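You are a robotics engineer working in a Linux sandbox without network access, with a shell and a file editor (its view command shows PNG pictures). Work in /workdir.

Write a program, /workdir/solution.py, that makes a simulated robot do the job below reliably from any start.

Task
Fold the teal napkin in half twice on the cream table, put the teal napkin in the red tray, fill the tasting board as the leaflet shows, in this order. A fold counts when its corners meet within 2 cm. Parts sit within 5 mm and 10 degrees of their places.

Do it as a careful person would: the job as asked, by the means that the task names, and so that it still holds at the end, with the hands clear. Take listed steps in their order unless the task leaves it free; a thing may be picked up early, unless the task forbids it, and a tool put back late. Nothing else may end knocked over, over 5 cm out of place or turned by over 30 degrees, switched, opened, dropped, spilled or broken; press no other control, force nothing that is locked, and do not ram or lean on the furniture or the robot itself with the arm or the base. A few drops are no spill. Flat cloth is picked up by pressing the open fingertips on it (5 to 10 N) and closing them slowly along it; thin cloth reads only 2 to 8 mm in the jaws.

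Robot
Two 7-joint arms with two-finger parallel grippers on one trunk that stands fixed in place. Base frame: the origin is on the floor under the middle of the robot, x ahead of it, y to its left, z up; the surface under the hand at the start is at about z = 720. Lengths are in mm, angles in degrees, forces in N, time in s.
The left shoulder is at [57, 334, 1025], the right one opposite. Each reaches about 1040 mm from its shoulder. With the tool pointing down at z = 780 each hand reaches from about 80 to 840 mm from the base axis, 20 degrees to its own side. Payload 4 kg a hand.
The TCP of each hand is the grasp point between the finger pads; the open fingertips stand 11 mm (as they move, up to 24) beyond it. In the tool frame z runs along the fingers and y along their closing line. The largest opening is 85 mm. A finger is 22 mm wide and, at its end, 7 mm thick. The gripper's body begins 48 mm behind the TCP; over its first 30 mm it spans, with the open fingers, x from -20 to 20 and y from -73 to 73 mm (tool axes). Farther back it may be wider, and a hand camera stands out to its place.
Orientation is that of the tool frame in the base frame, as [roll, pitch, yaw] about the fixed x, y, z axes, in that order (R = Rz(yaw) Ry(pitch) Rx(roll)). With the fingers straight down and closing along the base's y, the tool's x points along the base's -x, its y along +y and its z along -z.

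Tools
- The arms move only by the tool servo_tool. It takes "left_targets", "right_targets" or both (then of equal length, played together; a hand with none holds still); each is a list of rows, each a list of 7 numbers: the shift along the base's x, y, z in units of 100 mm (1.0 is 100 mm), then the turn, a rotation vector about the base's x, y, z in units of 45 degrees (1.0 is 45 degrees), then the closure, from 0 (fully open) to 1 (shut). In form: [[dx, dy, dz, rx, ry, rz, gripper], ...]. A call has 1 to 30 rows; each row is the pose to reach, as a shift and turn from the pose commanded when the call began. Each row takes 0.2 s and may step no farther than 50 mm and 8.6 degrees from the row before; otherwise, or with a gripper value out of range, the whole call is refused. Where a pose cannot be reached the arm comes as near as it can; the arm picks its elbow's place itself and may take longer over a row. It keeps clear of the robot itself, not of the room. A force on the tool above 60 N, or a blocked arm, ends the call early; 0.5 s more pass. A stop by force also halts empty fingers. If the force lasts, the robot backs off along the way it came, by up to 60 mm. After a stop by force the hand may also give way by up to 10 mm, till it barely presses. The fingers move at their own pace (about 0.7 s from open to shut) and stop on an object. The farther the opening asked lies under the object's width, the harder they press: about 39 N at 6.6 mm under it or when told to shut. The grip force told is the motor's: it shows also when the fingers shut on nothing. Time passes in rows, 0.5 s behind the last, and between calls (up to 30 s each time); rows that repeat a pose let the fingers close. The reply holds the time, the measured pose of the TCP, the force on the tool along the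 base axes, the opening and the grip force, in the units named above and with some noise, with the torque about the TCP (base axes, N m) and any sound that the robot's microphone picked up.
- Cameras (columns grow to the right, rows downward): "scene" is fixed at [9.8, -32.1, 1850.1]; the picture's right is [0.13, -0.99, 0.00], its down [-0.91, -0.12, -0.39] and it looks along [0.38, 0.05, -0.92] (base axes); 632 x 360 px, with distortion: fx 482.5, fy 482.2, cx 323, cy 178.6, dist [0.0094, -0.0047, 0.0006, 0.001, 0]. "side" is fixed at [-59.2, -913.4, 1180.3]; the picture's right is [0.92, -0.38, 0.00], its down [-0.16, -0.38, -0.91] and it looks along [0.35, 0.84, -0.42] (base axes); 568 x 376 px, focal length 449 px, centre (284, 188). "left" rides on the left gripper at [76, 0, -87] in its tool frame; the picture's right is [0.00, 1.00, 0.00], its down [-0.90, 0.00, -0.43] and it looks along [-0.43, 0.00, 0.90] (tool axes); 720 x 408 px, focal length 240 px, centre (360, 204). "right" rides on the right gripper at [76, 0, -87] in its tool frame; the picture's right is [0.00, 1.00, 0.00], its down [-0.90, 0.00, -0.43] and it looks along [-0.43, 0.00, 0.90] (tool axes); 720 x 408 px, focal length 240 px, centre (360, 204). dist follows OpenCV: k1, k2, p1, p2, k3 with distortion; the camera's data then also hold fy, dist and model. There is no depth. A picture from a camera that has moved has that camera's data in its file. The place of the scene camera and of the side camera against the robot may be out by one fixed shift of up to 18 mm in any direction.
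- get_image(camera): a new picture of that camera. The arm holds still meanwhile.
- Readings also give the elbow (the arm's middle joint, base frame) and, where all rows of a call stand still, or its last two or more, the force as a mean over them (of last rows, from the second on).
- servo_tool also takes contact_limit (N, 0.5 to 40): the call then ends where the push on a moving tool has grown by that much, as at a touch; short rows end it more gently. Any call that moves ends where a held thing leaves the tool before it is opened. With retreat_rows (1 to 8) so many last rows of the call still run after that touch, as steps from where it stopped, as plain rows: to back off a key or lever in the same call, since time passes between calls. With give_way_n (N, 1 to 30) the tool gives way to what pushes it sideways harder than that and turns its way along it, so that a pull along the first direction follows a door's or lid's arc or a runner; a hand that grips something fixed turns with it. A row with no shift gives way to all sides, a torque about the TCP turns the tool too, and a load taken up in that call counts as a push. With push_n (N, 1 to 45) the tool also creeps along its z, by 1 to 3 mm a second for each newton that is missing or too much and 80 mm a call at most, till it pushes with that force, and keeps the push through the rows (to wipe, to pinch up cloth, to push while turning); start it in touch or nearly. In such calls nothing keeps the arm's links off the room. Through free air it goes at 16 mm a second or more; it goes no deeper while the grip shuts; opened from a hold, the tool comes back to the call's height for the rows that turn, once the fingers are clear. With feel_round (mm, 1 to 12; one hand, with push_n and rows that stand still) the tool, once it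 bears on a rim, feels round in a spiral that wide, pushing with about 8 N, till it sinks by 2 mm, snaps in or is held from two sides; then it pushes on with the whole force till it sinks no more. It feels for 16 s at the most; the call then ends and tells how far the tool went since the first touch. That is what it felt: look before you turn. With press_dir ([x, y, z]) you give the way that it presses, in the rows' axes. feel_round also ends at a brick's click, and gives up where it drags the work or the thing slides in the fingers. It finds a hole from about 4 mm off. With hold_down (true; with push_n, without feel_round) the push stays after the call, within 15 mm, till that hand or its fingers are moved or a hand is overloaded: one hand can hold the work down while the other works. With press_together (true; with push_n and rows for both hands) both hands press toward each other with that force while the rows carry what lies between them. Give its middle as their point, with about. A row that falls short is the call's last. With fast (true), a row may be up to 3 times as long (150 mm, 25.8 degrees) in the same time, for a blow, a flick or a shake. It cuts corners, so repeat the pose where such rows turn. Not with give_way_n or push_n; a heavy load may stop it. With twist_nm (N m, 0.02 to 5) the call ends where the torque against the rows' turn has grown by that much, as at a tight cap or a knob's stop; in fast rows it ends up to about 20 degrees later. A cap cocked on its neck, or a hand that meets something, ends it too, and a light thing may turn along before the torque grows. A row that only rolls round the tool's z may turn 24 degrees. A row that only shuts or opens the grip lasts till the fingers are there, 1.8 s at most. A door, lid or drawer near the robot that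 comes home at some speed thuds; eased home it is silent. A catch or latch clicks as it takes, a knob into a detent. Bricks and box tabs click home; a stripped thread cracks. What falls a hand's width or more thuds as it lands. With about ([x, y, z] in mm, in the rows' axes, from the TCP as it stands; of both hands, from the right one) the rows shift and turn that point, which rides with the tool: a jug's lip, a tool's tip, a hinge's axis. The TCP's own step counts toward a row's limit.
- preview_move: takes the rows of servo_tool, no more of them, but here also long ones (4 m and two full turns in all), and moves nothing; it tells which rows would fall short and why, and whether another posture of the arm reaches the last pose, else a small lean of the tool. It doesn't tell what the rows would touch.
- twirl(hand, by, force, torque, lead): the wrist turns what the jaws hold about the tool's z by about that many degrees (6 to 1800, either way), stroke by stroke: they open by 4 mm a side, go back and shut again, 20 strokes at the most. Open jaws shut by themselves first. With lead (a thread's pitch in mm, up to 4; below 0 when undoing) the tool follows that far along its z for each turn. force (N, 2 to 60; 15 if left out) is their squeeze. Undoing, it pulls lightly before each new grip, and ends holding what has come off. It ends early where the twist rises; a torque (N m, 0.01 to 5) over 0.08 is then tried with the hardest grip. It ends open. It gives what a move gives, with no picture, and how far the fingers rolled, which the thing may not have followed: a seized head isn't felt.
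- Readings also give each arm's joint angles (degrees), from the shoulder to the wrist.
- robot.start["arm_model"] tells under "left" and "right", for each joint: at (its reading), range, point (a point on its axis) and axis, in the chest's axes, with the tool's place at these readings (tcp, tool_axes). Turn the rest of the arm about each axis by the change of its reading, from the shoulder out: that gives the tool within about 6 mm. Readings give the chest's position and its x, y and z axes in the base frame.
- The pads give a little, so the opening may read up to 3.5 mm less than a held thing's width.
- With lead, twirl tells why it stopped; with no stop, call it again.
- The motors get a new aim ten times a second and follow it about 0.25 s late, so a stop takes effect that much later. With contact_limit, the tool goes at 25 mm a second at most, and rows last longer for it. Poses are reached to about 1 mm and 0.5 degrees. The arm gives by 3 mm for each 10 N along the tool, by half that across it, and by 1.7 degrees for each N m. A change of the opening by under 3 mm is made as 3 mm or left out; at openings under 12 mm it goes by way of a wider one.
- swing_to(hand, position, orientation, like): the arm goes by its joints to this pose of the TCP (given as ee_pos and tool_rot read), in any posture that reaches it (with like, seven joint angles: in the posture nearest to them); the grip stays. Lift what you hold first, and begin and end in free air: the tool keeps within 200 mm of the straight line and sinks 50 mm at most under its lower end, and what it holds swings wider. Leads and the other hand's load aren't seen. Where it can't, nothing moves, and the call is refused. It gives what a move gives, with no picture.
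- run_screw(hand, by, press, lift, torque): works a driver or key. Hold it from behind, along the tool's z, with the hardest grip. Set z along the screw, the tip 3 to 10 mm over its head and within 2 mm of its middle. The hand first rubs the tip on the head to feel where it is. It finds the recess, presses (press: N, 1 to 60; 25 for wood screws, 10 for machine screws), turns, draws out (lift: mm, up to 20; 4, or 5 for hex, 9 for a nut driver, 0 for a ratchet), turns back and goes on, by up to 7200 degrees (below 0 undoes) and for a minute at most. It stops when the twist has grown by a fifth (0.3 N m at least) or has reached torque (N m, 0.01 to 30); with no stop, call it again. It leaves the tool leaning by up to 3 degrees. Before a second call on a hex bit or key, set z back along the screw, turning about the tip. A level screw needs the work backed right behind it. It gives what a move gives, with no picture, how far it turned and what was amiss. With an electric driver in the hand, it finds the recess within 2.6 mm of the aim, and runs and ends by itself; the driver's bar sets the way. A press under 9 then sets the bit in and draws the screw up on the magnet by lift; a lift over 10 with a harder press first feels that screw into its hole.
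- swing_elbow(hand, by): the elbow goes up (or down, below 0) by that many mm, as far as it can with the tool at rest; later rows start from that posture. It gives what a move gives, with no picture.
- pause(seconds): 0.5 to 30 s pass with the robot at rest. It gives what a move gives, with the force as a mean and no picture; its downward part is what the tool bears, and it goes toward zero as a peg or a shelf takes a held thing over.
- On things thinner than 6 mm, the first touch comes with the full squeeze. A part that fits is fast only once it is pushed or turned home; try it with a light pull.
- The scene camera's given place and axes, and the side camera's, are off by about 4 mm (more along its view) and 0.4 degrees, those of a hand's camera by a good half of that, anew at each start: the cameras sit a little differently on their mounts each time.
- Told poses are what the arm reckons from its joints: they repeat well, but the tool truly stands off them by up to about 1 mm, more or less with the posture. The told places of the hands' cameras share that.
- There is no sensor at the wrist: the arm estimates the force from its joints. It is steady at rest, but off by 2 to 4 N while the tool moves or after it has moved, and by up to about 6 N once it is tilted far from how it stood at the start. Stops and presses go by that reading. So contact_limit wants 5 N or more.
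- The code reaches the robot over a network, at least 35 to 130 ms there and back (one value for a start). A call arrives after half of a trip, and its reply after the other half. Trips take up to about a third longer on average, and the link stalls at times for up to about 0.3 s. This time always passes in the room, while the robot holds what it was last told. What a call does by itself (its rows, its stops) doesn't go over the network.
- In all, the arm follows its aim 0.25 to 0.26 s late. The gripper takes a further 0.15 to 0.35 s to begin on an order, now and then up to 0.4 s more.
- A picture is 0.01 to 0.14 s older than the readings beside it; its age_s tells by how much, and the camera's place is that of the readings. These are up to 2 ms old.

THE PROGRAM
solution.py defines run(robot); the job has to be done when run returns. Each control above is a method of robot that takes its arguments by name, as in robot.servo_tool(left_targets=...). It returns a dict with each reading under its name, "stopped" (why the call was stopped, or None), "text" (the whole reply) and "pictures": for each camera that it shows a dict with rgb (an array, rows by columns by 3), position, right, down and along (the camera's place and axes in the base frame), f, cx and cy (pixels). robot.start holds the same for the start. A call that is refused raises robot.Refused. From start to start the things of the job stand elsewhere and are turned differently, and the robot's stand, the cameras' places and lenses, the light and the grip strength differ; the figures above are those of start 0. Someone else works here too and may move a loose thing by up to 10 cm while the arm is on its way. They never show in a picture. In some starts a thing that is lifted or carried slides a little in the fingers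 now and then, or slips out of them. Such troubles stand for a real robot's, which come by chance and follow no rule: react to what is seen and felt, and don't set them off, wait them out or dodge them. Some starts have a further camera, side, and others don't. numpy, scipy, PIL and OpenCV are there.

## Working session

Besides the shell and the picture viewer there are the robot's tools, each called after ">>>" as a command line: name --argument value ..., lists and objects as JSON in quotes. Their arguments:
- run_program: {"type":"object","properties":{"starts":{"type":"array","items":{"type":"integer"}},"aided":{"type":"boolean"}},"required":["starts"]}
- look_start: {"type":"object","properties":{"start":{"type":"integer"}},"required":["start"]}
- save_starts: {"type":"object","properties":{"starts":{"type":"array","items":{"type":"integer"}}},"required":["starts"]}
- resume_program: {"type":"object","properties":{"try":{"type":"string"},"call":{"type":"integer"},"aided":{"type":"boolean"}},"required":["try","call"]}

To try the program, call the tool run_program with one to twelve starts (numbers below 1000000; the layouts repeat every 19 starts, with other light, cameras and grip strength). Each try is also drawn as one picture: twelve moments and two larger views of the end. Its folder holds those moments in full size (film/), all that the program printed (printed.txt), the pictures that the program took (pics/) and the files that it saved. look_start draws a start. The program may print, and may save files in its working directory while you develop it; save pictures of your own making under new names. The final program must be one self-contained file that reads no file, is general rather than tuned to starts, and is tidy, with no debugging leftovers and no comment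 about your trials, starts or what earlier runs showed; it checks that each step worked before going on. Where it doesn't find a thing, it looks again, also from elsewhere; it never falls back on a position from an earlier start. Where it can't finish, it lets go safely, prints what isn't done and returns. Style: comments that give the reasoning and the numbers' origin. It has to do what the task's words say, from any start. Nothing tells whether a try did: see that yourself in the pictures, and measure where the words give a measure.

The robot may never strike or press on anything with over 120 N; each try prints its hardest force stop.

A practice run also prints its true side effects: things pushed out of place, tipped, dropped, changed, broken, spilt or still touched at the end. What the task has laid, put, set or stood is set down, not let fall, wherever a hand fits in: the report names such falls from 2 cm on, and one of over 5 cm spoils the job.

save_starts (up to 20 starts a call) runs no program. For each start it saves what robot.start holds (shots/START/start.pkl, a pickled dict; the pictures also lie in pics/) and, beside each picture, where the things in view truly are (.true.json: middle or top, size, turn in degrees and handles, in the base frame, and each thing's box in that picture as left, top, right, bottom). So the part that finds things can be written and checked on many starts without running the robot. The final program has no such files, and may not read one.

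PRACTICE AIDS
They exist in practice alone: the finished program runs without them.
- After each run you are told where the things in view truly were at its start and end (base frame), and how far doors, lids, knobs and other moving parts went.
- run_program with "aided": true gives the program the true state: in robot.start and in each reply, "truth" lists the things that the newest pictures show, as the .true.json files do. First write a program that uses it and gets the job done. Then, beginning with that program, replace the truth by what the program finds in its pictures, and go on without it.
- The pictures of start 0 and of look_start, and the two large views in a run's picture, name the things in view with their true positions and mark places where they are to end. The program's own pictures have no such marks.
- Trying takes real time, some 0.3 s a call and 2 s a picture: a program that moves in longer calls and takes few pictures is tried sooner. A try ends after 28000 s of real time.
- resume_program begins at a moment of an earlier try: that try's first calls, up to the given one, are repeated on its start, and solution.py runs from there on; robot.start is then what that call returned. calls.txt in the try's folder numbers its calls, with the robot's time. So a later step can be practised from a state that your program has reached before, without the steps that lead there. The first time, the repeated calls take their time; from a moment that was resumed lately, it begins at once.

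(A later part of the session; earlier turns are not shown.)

```bash
cd /workdir && python3 fs.py 069
```

```text
100 
  F233 score 85.3/0|5.5/3 score 85.3/0|4.1/3 score 85.3/0|2.0/27 P2.0/27|2.0/27 U2.0/27|2.0/26 hang 16,28z0/6/5/3 2.0/26|2.0/26 drag 7,7 
    look 7,7[317x160]t10 crea 6,7 look 6,6[159x315]t7 P2.9/27|3.5/27 stag 8,8L256/268 pinc 8,8L256/268 U2.9/27|3.5/26 hang 29z0/6/12/3 2.9/27|3.2/27 drag 8 look 8[161x160]t11 
    look 9[161x159]t13 look 10[160x158]t13 p2.9 spin 10 half 7 draw 8 look 8[162x156]t17 look 8[160x157]t16
101
102 
  F263 score 84.9/0|2.1/26 score 84.9/0|2.1/33 score 84.9/0|2.1/31 P2.1/36|2.1/33 U2.1/36|2.1/32 hang 12,31z0/6/6/3 2.1/36|2.1/33 drag 7,8 
    look 7,8[158x318]t8 crea 7,8 look 7,7[158x316]t7 P5.5/4|8.1/10 A3.7/9|3.2/36 A3.7/12|3.2/36 stag 6,7L274/278 pinc 6,7L274/278 U3.7/12|3.2/36 hang 19z0/4/9/3 3.2/12|3.2/35 drag 9 look 9[160x159]t11 
    look 9[160x158]t10 look 9[160x157]t9 p2.3 spin 9 half 6 draw 8 look 8[162x157]t24 look 8[160x157]t16
103
104
105
106 
  F267 score 85.2/0|2.3/14 score 85.2/0|7.2/2 score 85.2/0|2.0/19 P2.0/22|6.4/3 A2.0/22|3.2/2 A2.0/22|3.2/3 A2.0/22|2.0/24 U2.0/21|2.0/24 hang 9,19z6/9/0/6 2.0/22|2.0/23 drag 5,8 
    look 5,8[160x318]t9 crea 5,7 look 5,7[160x317]t8 P0.8/17|6.4/3 A0.8/17|3.6/3 A0.8/17|2.3/4 A0.8/17|2.3/5 P2.3/22|2.3/5 stag 7,10L265/275 pinc 7,10L265/275 U2.3/22|2.3/5 hang 83z41/47/4/0 2.3/22|2.3/5 drag 104 look 104[175x210]t30 
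    look 102[175x210]t28 look 98[206x178]t26 A85.2/0|3.6/3 A85.2/0|4.0/3 A85.2/0|2.0/24 p2.0 spin 103 half 47,53 draw 48,56 look 47,55[208x206]t29 look 48,55[209x207]t30
107 
  F323 score 85.1/0|2.1/33 score 85.1/0|2.1/40 score 85.1/0|2.1/33 p2.1 P2.1/41|4.8/5 A2.1/41|2.5/5 A2.1/41|2.1/41 U2.1/41|2.1/41 hang 14,21z0/1/6/8 2.1/41|2.1/41 drag 6,10 
    look 6,10[316x157]t12 crea 5,6 look 5,6[158x315]t12 P2.9/41|2.9/41 stag 5,5L250/246 pinc 5,5L250/246 U2.9/40|2.9/41 hang 31z18/0/17/28 2.9/40|2.9/40 drag 21 look 21[161x167]t17 
    look 21[168x159]t17 look 22[160x170]t17 p2.5 spin 22 half 23 draw 23 look 22[160x171]t23 look 23[159x170]t23
108
109
110 
  F314 score 85.0/0|2.0/35 score 85.0/0|2.0/36 score 85.0/0|2.0/35 P2.0/36|2.0/36 U2.0/36|2.0/36 hang 10,14z7/10/0/3 2.0/35|2.0/36 drag 5,10 
    look 5,10[160x319]t11 crea 4,8 look 4,9[161x318]t10 P3.5/11|4.3/10 A3.1/18|3.9/12 A3.1/17|3.1/35 stag 5,8L276/280 pinc 5,8L276/280 U2.7/17|3.1/36 hang 30z3/9/0/3 2.7/17|3.1/36 drag 10 look 11[162x164]t15 
    look 10[161x163]t10 look 10[163x161]t9 p2.0 spin 10 half 8 draw 11 look 11[164x163]t28
111 
  F264 score 85.2/0|2.0/36 score 85.2/0|2.0/37 score 85.2/0|2.0/37 P2.0/37|2.0/36 U2.0/37|2.0/37 hang 26,31z8/12/0/4 2.0/36|2.0/36 drag 8,14 
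    look 8,14[159x318]t13 crea 5,13 look 5,13[159x316]t11 P11.2/36|3.2/36 A11.2/37|3.2/37 A2.9/37|3.2/36 stag 6,16L241/253 pinc 6,16L241/253 U2.9/37|3.2/37 hang 31z15/27/0/6 2.9/36|3.2/37 drag 23 look 23[170x160]t25 
    look 23[171x160]t26 look 24[172x163]t26 A85.2/0|2.9/14 p2.9 spin 24 half 22 draw 23 look 22[171x173]t23
```

```bash
cd /workdir; wc -l src/*.py; cat build.sh; cat exp/common.py; cat exp/e13.py
```

```text
   373 src/a_motion.py
   211 src/b_room.py
   195 src/c_find.py
   124 src/d_outline.py
   256 src/e_cloth.py
   470 src/f_napkin.py
    80 src/f_tray.py
   302 src/g_parts.py
    43 src/h_run.py
  2054 total
#!/bin/bash
cd /workdir; cat src/*.py > solution.py; for f in "$@"; do cat exp/$f.py >> solution.py; done; python3 -m py_compile solution.py; date

import time,os,glob
class Limit(Exception): pass
class Dbg:
    a=None; cap=1e9
    def log(s,*a):
        with open('log.txt','a') as f: print(*a,file=f)
    V={}
    def var(s,k,d): return s.V.get(k,d)
    cap2=1e9
    def limit(s,cap=None):
        if s.a.reply['clock']>(cap or s.cap): raise Limit()
    def ws(s): return ' '.join(f"{h[0]} {s.a.width(h)}/{s.a.squeeze(h):.0f}" for h in HANDS)
    def own(s):
        n=s.a.truth.get('teal napkin'); return n and np.array(n['own_corners'])
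    def truth(s,tag,cam=None):
        if not s.a.aided: 
            s.log(s.a.reply['clock'],tag); return
        if cam: s.a.picture(cam)
        o=s.own(); d=lambda i,j:round(norm(o[i]-o[j])); n=s.a.truth['teal napkin']
        s.log(s.a.reply['clock'],'#%d'%s.a.n,tag,o.astype(int).tolist(),'d',d(0,1),d(1,2),d(2,3),d(3,0),'x',d(0,2),d(1,3),'top',n['top_z'],'open',n['lies_open'])
    def cloth(s,tag,o,held=None):
        s.truth(tag)
        if o.area: s.log('    area %.2f'%(o.area/SIDE**2),o.whole,o.rectangle().size.round(1),[(c.p.round().tolist(),round(c.angle),np.round(c.lengths).tolist(),round(c.blunt))+(() if held is None else (round(norm(at(c.p,TABLE)-held)),)) for c in o.corners if c.angle<125])
    NAMES={'table':'cream table','board':'tasting board','rack':'garnish rack','leaflet':'tasting leaflet','tray':'red tray','number':'table number','spoon':'gelato spoon','wafer':'wafer roll'}
    def near(s,name,xy):
        name=s.NAMES.get(name,name if 'taster' in name else name+' taster')
        c=[t for t in getattr(s.a,'all',[]) if t['name']==name]
        return min(c,key=lambda t:norm(np.array(t.get('centre',t.get('top'))[:2])-xy[:2]),default=None)
    def found(s,name,box,rating):
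        t=s.near(name,box.centre)
        s.log('  found',name,'%.2f'%rating,box.centre.round(),*(('err',(box.centre-t.get('centre',t.get('top'))[:2]).round(1),'' if name in FLAVOURS else round(wrap(box.yaw-t['yaw'],90),1)) if t else ()))
    def aim(s,name,xy):
        s.cur=name; t=s.near(name,xy); s.log(s.a.reply['clock'],'#%d'%s.a.n,'AIM',name,(xy[:2]-t['centre'][:2]).round(1) if t else '')
    def part(s,tag,parts=None,mouth=None):
        a=s.a; out=[]; r=a.reply; snd=[l for l in r['text'].split('\n') if 'click' in l or 'thud' in l]
        if a.aided and tag in('LOST',): a.picture('scene')
        if parts: s.foot=parts.foot_place(); out=['foot',s.foot.round(1)]+(['to mouth',(s.foot-mouth).round(1)] if mouth is not None else [])
        t=s.near(s.cur,s.foot) if hasattr(s,'foot') else None
        if t: out+=['true',np.array(t['centre'][:2]+t['foot_top_z'][:1]).astype(int),'tilt',t['tilt'],'yaw',t['yaw']]
        s.log('  ',r['clock'],tag,*out,'w',a.width('left'),a.squeeze('left'),'F',a.force('left').round(),*snd)
dbg=Dbg(); log=dbg.log; np.set_printoptions(suppress=True)
class X(Arms):
    def __init__(s,robot):
        super().__init__(robot); s.truth={}; s.keep(robot.start); s.aided=bool(s.truth); dbg.a=s; s.n=0
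    def keep(s,r):
        if r.get('truth'):
            s.all=r['truth']
            for t in r['truth']: s.truth[t['name']]=t
    def call(s,tool,**k):
        r=super().call(tool,**k); s.keep(r); s.n+=1
        if r['stopped'] and 'contact_limit' not in k: log('STOP',tool,r['stopped'])
        odd=[l[:170]+str([np.round(r[h+'_elbow']).tolist() for h in HANDS]) for l in r['text'].split('\n') if 'short' in l or 'sound' in l or 'heard' in l]
        if odd: log('TEXT',r['clock'],odd)
        return r
    def picture(s,c):
        r=s.robot.get_image(camera=c); s.keep(r); s.n+=1
        return View(r['pictures'][c], s.width(c), s.lens[c]) if c in HANDS else None
    def thing(s,name): return s.truth.get(name)
    def st(s,h,tag=''):
        p=s.pose(h); log(f"{tag} t={s.reply['clock']} {h} p={p.p} yaw={p.yaw:.1f} lean={p.lean.round(1)} F={s.force(h)} w={s.width(h)} q={np.round(s.reply[h+'_joint angles']).tolist()}")
def home(a):
    r=a.call('swing_to',hand='left',position=[340,330,1050],orientation=[180,0,-90],like=[0,20,-10,90,5,70,80]); a.unwrap_yaw('left')
def start_no(): return int(os.getcwd().split('start')[-1])
run0=run; Arms=X
Dbg.now=lambda s:time.strftime('%M:%S')
def run(robot):
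    k=start_no(); dbg.cap=400; dbg.cap2=900; dbg.V=dict(napkin=not 1900<=k<3800,board=k>=1900,op=(50.,64.)[k%2]); log('V',dbg.V)
    try: run0(robot)
    except Limit: log('LIMIT')
```

```bash
cd /workdir; cat src/f_napkin.py
```

```text
class Napkin(Cloth):
    """Spreads the napkin, folds it twice and lays it in the tray."""

    def __init__(self, job, tray, centre):
        super().__init__(job, centre)
        self.tray = tray
        self.spine = None   # once it is folded twice: the direction from its middle to the last fold
        self.spot = None    # the square of free table on which it is to lie flat
        self.tail = None    # a corner that is known to be a true one
        self.tried = []     # places in the heap that were no good to start from
        self.relaid = 0
        self.deadline = 1400.0

    def choose_spot(self):
        """Chooses the square nearest to the robot's middle that leaves room for the hands beside the board and rack.

        The tray and the tasters can be moved out of its way; it gives way to the tasters where that costs little.
        """
        x, rim = max(self.room.near_edge + SIDE / 2 + 20, 450.0), np.linspace(-1, 1, 15) * SIDE / 2

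        def leftmost(without, room):
            for y in np.arange(-20.0, -400, -5):
                hem = np.stack([x + rim, np.full(len(rim), y + SIDE / 2)], 1)
                if all(self.room.gap(hem - [0, inside], without).min() > room for inside in (0, 70, 140)):
                    break
            return y

        y, generous = leftmost(FLAVOURS + ("tray",), 55), leftmost(("tray",), 55)
        self.spot = Box((x, generous if generous > max(y - 70, -190) else y), 0, (SIDE, SIDE), 0)
        dbg.log('spot', self.spot.centre)  #D

    def work_area(self):
        """The spot and the strip between it and the table's near edge."""
        strip = self.spot.centre[0] - SIDE / 2 - self.room.near_edge
        return Box(self.spot.centre - [strip / 2, 0], 0, (SIDE + strip, SIDE), 0)

    # ---- spreading

    def look_left(self, over, height=340.0):
        return Outline(self.job.view("left", over, height, 180), self.room)

    def fan_out(self):
        """Trails the napkin from the right hand, so that the corner farthest from it lies free at the tail."""
        spot, length = self.spot, np.sqrt(2) * SIDE - 15 - self.grip["right"][0]
        tail = np.array([445.0, spot.centre[1] + 75])   # no farther out, or the left hand could not reach it
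        end = self.held_at("right", at(tail - [0, length + 10], TABLE + 55), 90)
        self.trail({"right": end}, -spot.axes[1], self.over_table(length, length, 55))
        outline = self.look_left(tail - [0, 80])
        dbg.cloth('fan', outline, self.tips("right"))  #D
        return outline

    def take_hem(self, tail):
        """Pinches a hem of the tail's corner; gives the span of cloth between the hands, and that hem's skew to it."""
        # The far hem is the better one: the larger flap then comes to lie on top.
        k = max((0, 1), key=lambda k: min(tail.lengths[k], 100) + 15 * np.sign(tail.legs[k][0] - tail.legs[1 - k][0]))
        inward = perp(tail.legs[k]) * np.sign(perp(tail.legs[k]) @ tail.inward)
        along = np.clip(tail.lengths[k] - 25, 50, 110)
        pose = self.pinch_pose("left", tail.p + along * tail.legs[k] + HEM_DEPTH * inward, bearing(inward))
        self.job.travel("left", pose.shifted(60 * UP))
        self.pinch_at("left", pose, bearing(inward))
        # What the fingers cover and gather does not count.
        inset = self.grip["right"][0] / np.sqrt(2)
        span = np.hypot(SIDE - along - PINCH_OPENING / 2 - inset, SIDE - HEM_DEPTH - 11 - inset) - 8
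        dbg.log('  hem', k, np.round(tail.lengths), 'span', round(span))  #D
        return span, 30 * np.sign(perp(self.tips("right")[:2] - pose.p[:2]) @ inward)

    def tent(self, tail):
        """Trails the napkin from the right hand's corner and from the tail; it falls into two flaps, each with a corner.

        Held by a hem of the tail, the flaps are unequal, and the larger one's corner stands out as a single layer.
        But a sharp tail is folded along its diagonal, with its two hems on each other, and is held by its tip.
        """
        if 65 < tail.angle < 115 and max(tail.lengths) > 75:
            (span, skew), flap = self.take_hem(tail), 0.78 * SIDE
        else:
            self.take_corner("left", tail, HEAP_CORNER)
            span = min(norm(self.tips("left") - self.tips("right")) + 12, np.sqrt(2) * SIDE - self.grip["left"][0] - self.grip["right"][0])
            skew, flap = 0, 0.73 * SIDE
            dbg.log('  tip span', round(span))  #D
        left = np.array([self.room.near_edge + 330, self.spot.centre[1] + 115 + 25 * (not skew)])
        right = left - [0, span]
        self.trail({"left": self.held_at("left", at(left, self.floor(left) + 12), -90 + skew),
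                    "right": self.held_at("right", at(right, self.floor(right) + 12), 90 + 7 * bool(skew))},
                   heading(0), self.over_edge(flap, left[0], 18))
        self.let_go({"left": 15 * heading(0)})
        outline = self.look_left(left - [110, 0.4 * span])
        dbg.cloth('tent', outline, self.tips("right"))  #D
        return outline

    def open_out(self, corner):
        """Starts from one corner, lays a neighbour of it open, and trails the napkin flat by two corners."""
        self.take_corner("right", corner, HEAP_CORNER)
        outline, held = self.fan_out(), self.tips("right")
        tail = max(outline.corners, key=lambda c: norm(c.p - held[:2]), default=None)
        if tail is None:
            raise Setback("the napkin did not trail out")
        self.tail = tail   # whatever the hand holds, what hung lowest is a corner
        if norm(at(tail.p, TABLE) - held) < 1.1 * SIDE:
            raise Setback("the first grip was not on a corner")
        outline, held = self.tent(tail), self.tips("right")
        tail = self.tail = max(outline.corners, key=lambda c: norm(c.p - held[:2]), default=tail)
        found = [c for c in outline.corners if 0.68 * SIDE < norm(at(c.p, TABLE) - held) < 1.05 * SIDE
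                 and abs(c.angle - 88) < 24 and c.misses(held) < 28 and min(c.lengths) > 20]
        if not found:
            raise Setback("no second corner shows")
        corner = min(found, key=lambda c: abs(c.angle - 90) + c.misses(held) - 0.3 * min(*c.lengths, 50))
        sign = np.sign(perp(corner.p - held[:2]) @ corner.inward)
        # A tail that lies clean belongs to a large flap underneath, whose face is not the one that the hand holds.
        if self.hem_faults(tail, corner) < 25 and min(tail.lengths) > 45:
            self.let_go({"right": 20 * heading(-90)})
            self.lay_flat(tail, corner, sign)
        else:
            away = self.arms.pose("right").but(lean=30 * heading(90))   # takes that forearm out of the left hand's way
            self.carry({"right": self.job.in_reach("right", away.but(p=held - TIP * away.axes[:, 2]))})
            self.take_corner("left", corner, FREE_CORNER, 90 - bearing(corner.p - held[:2]), single=True)
            self.lay_flat(None, None, sign)

    def lay_flat(self, left, right, sign):
        """Takes the two ends of a hem and trails the napkin onto the spot: away from the robot if sign is 1."""
        ends = {}
        if left:
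            turn = wrap(90 - bearing(left.p - right.p))
            self.job.travel("left", self.job.camera_over("left", left.p + [0, 60], 300, 180))
            self.take_corner("right", right, turn=turn)
            self.take_corner("left", left, turn=turn)
        self.tail = None
        dbg.log('  flat', bool(left), sign)  #D
        for hand, side in zip(HANDS, (1, -1)):
            # Each ridge shortens the hem between the hands by about a sixth of the opening that gathered it.
            (depth, opening), outward = self.grip[hand], np.array([sign, side])
            end = self.spot.place(outward * (SIDE / 2 - depth / np.sqrt(2) - np.array([0, opening / 6])))
            ends[hand] = self.held_at(hand, at(end, TABLE + 10), bearing(-outward))
        length = SIDE - 22
        course = self.over_edge(length, end[0], 10) if sign > 0 else self.over_table(length, length, 10)
        self.trail(ends, sign * self.spot.axes[0], course)
        dbg.truth('trailed', 'scene')  #D
        for hand, pose in ends.items():
            self.iron(hand, pose.shifted(-8 * UP))

    @staticmethod
    def hem_faults(a, b):
        """How far, in degrees and millimetres, two corners are from being the ends of one open hem."""
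        length = norm(a.p - b.p)
        return abs(a.angle - 90) + abs(b.angle - 90) + a.misses(b.p) + b.misses(a.p) + a.blunt + b.blunt + max(abs(length - SIDE + 5) - 10, 0)

    def neighbours(self, outline):
        """The two corners that are most surely the ends of one hem, as `lay_flat` takes them; or None."""
        pairs = []
        for a in outline.corners:
            for b in outline.corners:
                way = a.p - b.p
                if way[1] > -60 and self.hem_faults(a, b) < 60:
                    short = sum(max(60 - length, 0) for length in a.lengths + b.lengths)
                    sign = np.sign(perp(way) @ (outline.centre - a.p))
                    cost = self.hem_faults(a, b) + 0.3 * short + 0.2 * abs(wrap(bearing(way) - 90)) - 15 * sign
                    pairs.append((cost, a, b, sign))
        return min(pairs, key=lambda pair: pair[0])[1:] if pairs and outline.area > 0.55 * SIDE ** 2 else None

    def first_corner(self, outline):
        """A true corner is sharp, has straight legs and stands far out of the heap."""
        usual = 75 if outline.area < 0.3 * SIDE ** 2 else 88   # in a heap the corners are arched and look sharper

        def merit(c):
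            again = any(norm(c.p - place) < 25 for place in self.tried)
            return min(*c.lengths, 40) + norm(c.p - outline.centre) - abs(c.angle - usual) - 2 * c.blunt + 0.4 * c.p[1] - 200 * again

        corner = max(outline.corners, key=merit, default=None)
        if corner is None:
            corner = Corner(outline.points[np.argmax(outline.points[:, 1])], (heading(-45), heading(-135)), (0, 0))
        self.tried.append(corner.p)
        return corner

    def spread(self):
        """Works until the napkin lies flat; gives its corners."""
        smoothed = 0
        while self.arms.reply["clock"] < self.deadline:
            outline = self.look()
            corners = outline.square(0)
            dbg.limit()  #D
            try:
                if self.tray.keep_clear(self.work_area(), outline):
                    continue
                if corners and smoothed < 2 and self.smooth(corners, smoothed):
                    smoothed += 1
                    continue
                # The longer it has taken, the more creases there are that no handling will take out.
                flaw = 6 + len(self.tried) + self.relaid
                if corners and all(a.blunt < flaw and norm(a.p - b.p) > SIDE - 13 - flaw for a, b in zip(corners, corners[1:] + corners[:1])):
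                    return corners
                pair, smoothed = self.neighbours(outline), 0
                tail, self.tail = self.tail and outline.corner_like(self.tail, 50), None
                if pair:
                    self.relaid += 2
                    self.lay_flat(*pair)
                else:
                    self.open_out(tail or self.first_corner(outline))
            except Setback as why:
                dbg.log('SETBACK', why)  #D
                self.put_down(self.spot.place((0, 0) if self.holds("left") else (140, -130)))   # the tail is to stay uncovered
        raise GiveUp("the napkin would not lie flat")

    def smooth(self, corners, again):
        """Flattens creased and curled corners and stretches the shorter diagonal; tells whether there was need.

        Wrinkles along one diagonal shorten the other, and no folds can bring the corners of a rhombus together.
        """
        faulty = [(hand, c) for hand, c in zip(("right", "right", "left", "left"), corners) if c.angle < 80 or c.blunt > 4.5]
        for hand, corner in faulty:
            dbg.log('  smooth', hand, round(corner.angle), round(corner.blunt, 1))  #D
            if corner.blunt > 4.5:
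                self.uncurl(hand, corner)
            else:
                pose = self.pinch_pose(hand, corner.p + 30 * corner.inward, bearing(corner.inward))
                self.job.travel(hand, pose.but(opening=0.0).shifted(35 * UP))
                self.iron(hand, pose)
        shorter, longer = sorted([[("right", corners[0].p), ("left", corners[2].p)], [("left", corners[3].p), ("right", corners[1].p)]],
                                 key=lambda pair: norm(pair[0][1] - pair[1][1]))
        (holder, near), (puller, far) = shorter
        way, short = unit(far - near), norm(longer[0][1] - longer[1][1]) - norm(far - near)
        rhombus = short > (13 if again else 9)
        if rhombus:
            for hand, place in ((holder, near + 45 * way), (puller, far - 45 * way)):
                pose = self.pinch_pose(hand, place, bearing(way), 30.0)
                self.job.travel(hand, pose.shifted(30 * UP))
                now = self.touch(hand, pose)
                if hand == holder:
                    self.press({hand: [now] * 2}, hold_down=True)
            pull = at((short + 12) * way, 0)
            self.press({puller: [now.shifted(pull * part) for part in (0, 0.25, 0.5, 0.75, 1, 1, 1)]})
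            dbg.truth('pulled', 'scene')  #D
            self.press({puller: [now.shifted(pull * part) for part in (0.8, 0.6, 0.5)]})
            self.arms.move({hand: self.arms.pose(hand).shifted(40 * UP) for hand in HANDS}, step=20)
        return rhombus or bool(faulty)

    # ---- folding

    def fold(self, opening, stretch, end):
        """Lifts the fold's line so that both halves hang alike, and draws them over the table's near edge up to x = end.

        Stretched between the hands, the halves cannot hang askew; drawn over the edge, neither lags behind the other.
        """
        arms, edge = self.arms, self.room.near_edge
        dbg.truth('pinched', 'right')  #D
        taken, left, right = {hand: arms.pose(hand) for hand in HANDS}, self.tips("left"), self.tips("right")
        middle, half, turn = (left + right) / 2, (norm((left - right)[:2]) + stretch) / 2, 90 - bearing(left - right)
        length = (SIDE - opening) / 2 + 4

        def station(x, height, pitch=30, part=1.0):
            """Both hands' poses. Their fingers point back, as far as reach allows, the way that the cloth will trail."""
            for pitch in sorted(range(0, 46, 3), key=lambda other: abs(other - pitch)):
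                poses = {}
                for hand, side in zip(HANDS, (1, -1)):
                    pose = taken[hand].turned(turn * part)
                    pose.lean = pose.lean * [1 - part, 1] - pitch * heading(0)
                    tips = at([x, middle[1]] + side * half * heading(90 - turn * (1 - part)), TABLE + 2 + height)
                    poses[hand] = pose.but(p=tips - TIP * pose.axes[:, 2])
                if all(arms.reaches(hand, pose) for hand, pose in poses.items()):
                    break
            return poses

        def through(stations, **options):
            self.carry({hand: [poses[hand] for poses in stations] for hand in HANDS}, **options)

        # The hems go down in the gap between the table and the robot's stand, which may be only 50 mm wide, and they
        # splay by 20 mm each way. So they pass the stand's top on the table's side, and the table's on the stand's side.
        dip = max(edge - 45, (edge + STAND[0]) / 2 + 12)
        through([station(middle[0], 35, 0, 0), station(middle[0], 65, 0, 0)], step=20)
        dbg.log('  lifted', dbg.ws())  #D
        through([station(middle[0], length + 45, 0, 0), station(edge + 70, length + 45), station(dip + 15, length + 45)], step=20, rest=3)
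        dbg.truth('hang', 'right'); dbg.log('  ', dbg.ws())  #D
        through([station(dip + x, length + z) for x, z in ((15, 8), (-25, 6), (-25, -12), (0, -20))], step=10)
        through([station(dip, 20)], step=16, rest=2)
        dbg.truth('dipped', 'right')  #D
        through([station(edge + 30, 20), station(edge + 110, 18), station(edge + 190, 14), station(end, 14)], step=14)
        dbg.truth('dragged', 'right')  #D
        self.lay_over(dict.fromkeys(HANDS, heading(0)))
        arms.move({hand: arms.pose(hand).shifted([-28, 90 * side, 60]).but(lean=(0, 0)) for hand, side in zip(HANDS, (1, -1))}, step=25)
        self.centre = np.array([end - SIDE / 4, middle[1]])

    def pitched(self, hand, like, tips, way, pitch):
        """The pose `like` with its fingertips at `tips`, pointing back against `way` by `pitch` or as reach allows."""
        for pitch in sorted(range(-21, 46, 3), key=lambda other: abs(other - pitch)):
            pose = like.but(lean=(like.lean @ perp(way)) * perp(way) - pitch * way)
            pose.p = tips - TIP * pose.axes[:, 2]
            if self.arms.reaches(hand, pose):
                break
        return pose

    def lay_over(self, ways):
        """Lets go of a fold and rises slantwise along the way that it was drawn, so that its ridge falls forwards."""
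        # Jaws that stayed weak hold a wad, which swells and needs more room to come free.
        now = {hand: self.arms.pose(hand).but(opening=20.0 if self.arms.squeeze(hand) > 9 else 36.0) for hand in ways}
        self.arms.move(now, rest=2)
        self.arms.move({hand: [now[hand].shifted(at(15 * way, 40)), now[hand].shifted(at(18 * way, 80))] for hand, way in ways.items()}, step=16)

    def score(self, corners):
        """Marks the second fold's line in the near and far hems, so that both layers will rise there and nowhere else.

        The far hem will lie face down, so it needs a furrow: that is what two ridges side by side leave between them.
        """
        near, far = (corners[0].p + corners[3].p) / 2, (corners[1].p + corners[2].p) / 2
        way = unit(far - near)
        for place in [far - HEM_DEPTH * way + side * 20 * perp(way) for side in (1, -1)] + [near + HEM_DEPTH * way]:
            pose = self.pinch_pose("right", place, bearing(way))
            self.job.travel("right", pose.shifted(30 * UP))
            now = self.touch("right", pose)
            self.press({"right": [now.but(opening=pose.opening * part) for part in (1, 0.85, 0.7, 0.5, 0.3, 0.15, 0, 0)]})
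            dbg.log('  score', dbg.ws()); dbg.truth('scored', 'right')  #D
            now = self.arms.pose("right")
            self.press({"right": [now.but(opening=pose.opening * part) for part in (0.2, 0.4, 0.6, 0.8, 1, 1.2, 1.2)]})
            self.job.go({"right": self.arms.pose("right").shifted(30 * UP)}, step=15)
            dbg.truth('ironed', 'right')  #D

    def first_fold(self, corners):
        right, left = (corners[0].p + corners[1].p) / 2, (corners[2].p + corners[3].p) / 2
        across, grips = unit(left - right), {}
        for hand, hem, side in (("right", right, -1), ("left", left, 1)):
            grips[hand] = self.pinch_pose(hand, hem - side * HEM_DEPTH * across, bearing(across), 50.0)
            self.job.travel(hand, grips[hand].shifted(50 * UP))
        self.pinch_layers(grips, 1)
        self.fold(50.0, 8, self.spot.centre[0] + SIDE / 4)

    def oblong(self, height=400.0, yaw=-90.0):
        """The rectangle round the folded napkin, its first axis the longer."""
        outline = self.look(height, yaw, TABLE + 4)
        box = outline.rectangle()
        if box.size[0] < box.size[1]:
            box = Box(box.centre, box.yaw + 90, box.size[::-1], 0)
        return box, outline

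    def dab(self, places, yaw, opening):
        """Presses the cloth flat at some places, with the fingertips coming down to 1 mm above the table."""
        yaw = self.arms.allowed_yaw("right", np.mean(places, axis=0), yaw, 180)
        poses = [self.job.leaning("right", at(place, TABLE + 1), tip_reach(opening), yaw, opening, level=True) for place in places]
        self.job.travel("right", poses[0].shifted(35 * UP))
        for pose in poses:
            self.job.go({"right": [pose.shifted(35 * UP), pose.shifted(8 * UP), pose, pose, pose, pose.shifted(35 * UP)]})

    def slide(self, box, centre, turn):
        """Presses the wide-open fingertips on the folded napkin, which then slides and turns with them as a whole."""
        yaw = self.arms.allowed_yaw("right", box.centre, box.yaw + 90, 180, -140 - turn / 2)
        pose = Pose(at(box.centre, TABLE + tip_reach(FULL_OPEN) + 3), yaw)
        self.job.travel("right", pose.shifted(16 * UP))
        now = self.touch("right", pose)
        self.arms.move({"right": now.but(p=at(centre, now.p[2]), yaw=now.yaw + turn)}, step=20, push_n=5, press_dir=[0, 0, -1])
        self.job.go({"right": self.arms.pose("right").shifted(60 * UP)})
        self.centre = centre

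    def turn_lengthwise(self):
        box, outline = self.oblong(yaw=-180)
        out = box.axes[1] * np.sign(box.axes[1][0])
        # Once the fold's loop is creased it can no longer roll; tips that have been pinched before may still be curled.
        self.dab([box.centre + (box.size[1] / 2 - 9) * out + along * SIDE * perp(out) for along in (-1 / 3, 0, 1 / 3)], box.yaw + 90, 45.0)
        tips = [outline.corner_near(box.centre - SIDE / 4 * out + side * SIDE / 2 * perp(out), 35) for side in (1, -1)]
        if any(tips):
            self.dab([tip.p + 7 * tip.inward for tip in tips if tip], box.yaw + 90, 0.0)
        dbg.truth('creased', 'scene')  #D
        # The hands can only work side by side, so the long way must lie along x; the first fold's loop goes to the left.
        self.slide(box, self.spot.centre, wrap(-box.yaw, 180) % 180)

    def second_fold(self):
        box, outline = self.oblong()
        box.yaw = wrap(box.yaw, 180)
        near, far = (getattr(outline.corner_near(p, 35), "p", p) for p in box.corners()[:2])
        way, opening = unit(far - near), dbg.var('op', 66.0)
        across, middle = perp(way), (near + far) / 2 + SIDE / 4 * perp(way)

        def grip(side, depth, lean):
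            """The hands work close together, so their cameras face outwards and they lean away from each other."""
            place = outline.edge_towards(middle, side * across) - side * depth * across
            pose = Pose(at(place, TABLE + 11 * np.sin(np.radians(lean))), bearing(way) + side * 270, -lean * side * across, opening)
            return pose.but(p=pose.p - tip_reach(opening) * pose.axes[:, 2])

        left, right = grip(1, 21, 21), grip(-1, 19, 6)
        for hand, pose, side in (("right", right, -1), ("left", left, 1)):
            self.job.travel(hand, pose.shifted(at(100 * side * across, 150)))
            self.job.go({hand: pose.shifted(40 * UP)})
        self.pinch_layers({"left": left, "right": right}, 2)
        dbg.truth('stage', 'left')  #D
        self.fold(opening, 5, max(self.room.near_edge + 191, 480))
        self.spine = heading(0)

    def fold_twice(self):
        def action():
            corners = self.spread()
            dbg.log('FLAT', self.arms.reply['clock'], dbg.now()); dbg.cap += 80  #D
            self.score(corners)
            corners = self.spread()
            self.first_fold(corners)
            self.turn_lengthwise()
            self.second_fold()
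            box, outline = self.folded()
            self.dab([box.place([box.size[0] / 2 - 9, y]) for y in (40, -40)], box.yaw, 45.0)

        try:
            self.job.retry(action, lambda: self.put_down(self.spot.centre))
        finally:
            self.put_down(self.spot.centre)

    # ---- tray

    def folded(self, height=330.0):
        """The rectangle round the twice folded napkin, its first axis towards the last fold."""
        outline = self.look(height, z=TABLE + 6)
        box = outline.rectangle()
        turns = round(wrap(bearing(self.spine) - box.yaw) / 90)
        box = Box(box.centre, box.yaw + 90 * turns, box.size[::-1] if turns % 2 else box.size, 0)
        self.spine = box.axes[0]
        return box, outline

    def into_tray(self):
        """Draws the napkin over the tray's corner by its own middle, where all layers are one. It never hangs."""
        tray = self.tray.look()
        box, outline = self.folded()
        aside, back, reach = 45, 318, 112

        def trouble(way):
            stage = tray.centre - back * way
            tight = max(self.room.table.distance(stage) + 110, 0) + max(125 - self.room.gap(stage, ["tray"]), 0)
            tight += norm(self.arms.overreach("right", Pose(at(stage, TABLE + 15), 0)))
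            return norm(stage - box.centre) + 10 * tight + 0.3 * abs(wrap(bearing(way) - box.yaw - aside))

        way = min((heading(tray.yaw + aside + 90 * k) for k in range(4)), key=trouble)
        stage = tray.centre - back * way
        for _ in range(3):
            turn = wrap(bearing(way) - box.yaw - aside)
            if abs(turn) < 12 and abs((stage - box.centre) @ perp(way)) < 25 and -15 < (stage - box.centre) @ way < 80:
                break
            self.slide(box, stage, turn)
            self.spine = heading(bearing(way) - aside)
            box, outline = self.folded()
            dbg.truth('staged'); dbg.log('  turn', round(turn), 'left', round(wrap(bearing(way) - box.yaw - aside)), (stage - box.centre).round())  #D
        out = heading(box.yaw + aside)
        tip = outline.edge_towards(box.centre, out)
        # One finger stands on the layers and the other on the table behind the corner, which it pushes up between the pads.
        ridge = 34.0
        place = tip + (7 - ridge) / 2 * out
        pose = self.pinch_pose("right", place, bearing(out) + 90, ridge + 7)
        pose.lean -= 2 * out
        self.job.travel("right", pose.shifted(60 * UP))
        if not self.pinch("right", pose, bearing(-out), 4, 5.0):
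            raise Setback("the fingers shut on no cloth")
        dbg.truth('spine', 'right')  #D
        # The fingertips pass 20 mm over the rim, and go on as they sink to the tray's floor, to keep the cloth taut.
        end, taken = tray.centre + (reach - ridge) * way, self.arms.pose("right").turned(wrap(bearing(way) - bearing(out)))
        high, pitch = TABLE + 38, 30
        course = [(at(place + 8 * out, high), pitch / 3), (at(end - 110 * way, high), pitch), (at(end - 30 * way, high - 8), pitch), (at(end, TABLE + 16), pitch)]
        poses = [self.pitched("right", taken, point, way, pitch) for point, pitch in course]
        self.tray.touched = True
        self.carry({"right": poses[:2]}, step=14)
        dbg.truth('half', 'right')  #D
        self.carry({"right": poses[2:]}, step=14)
        dbg.truth('drawn', 'right')  #D
        self.lay_over({"right": way})
        self.centre, self.spine = tray.centre, heading(bearing(way) - aside)
        for attempt in range(4):
            tray, (box, outline) = self.tray.look(), self.folded()
            off = tray.centre - box.centre
            if np.abs(tray.local(box.centre)).max() > 65:
                raise Setback("the napkin was left behind")
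            if np.abs(tray.local(outline.points)).max() < 110 + 2 * attempt:   # the rim's outer edge is at 114
                return
            if attempt < 3:
                # The tray is light and goes part of the way with it.
                dbg.log('  nudge', tray.local(box.centre).round(), round(wrap(tray.yaw - box.yaw, 90)))  #D
                self.tray.touched = True
                self.slide(box, tray.centre + 0.5 * bool(attempt) * off, wrap(tray.yaw - box.yaw, 90))
        raise GiveUp("the napkin lies on the tray's rim")
```

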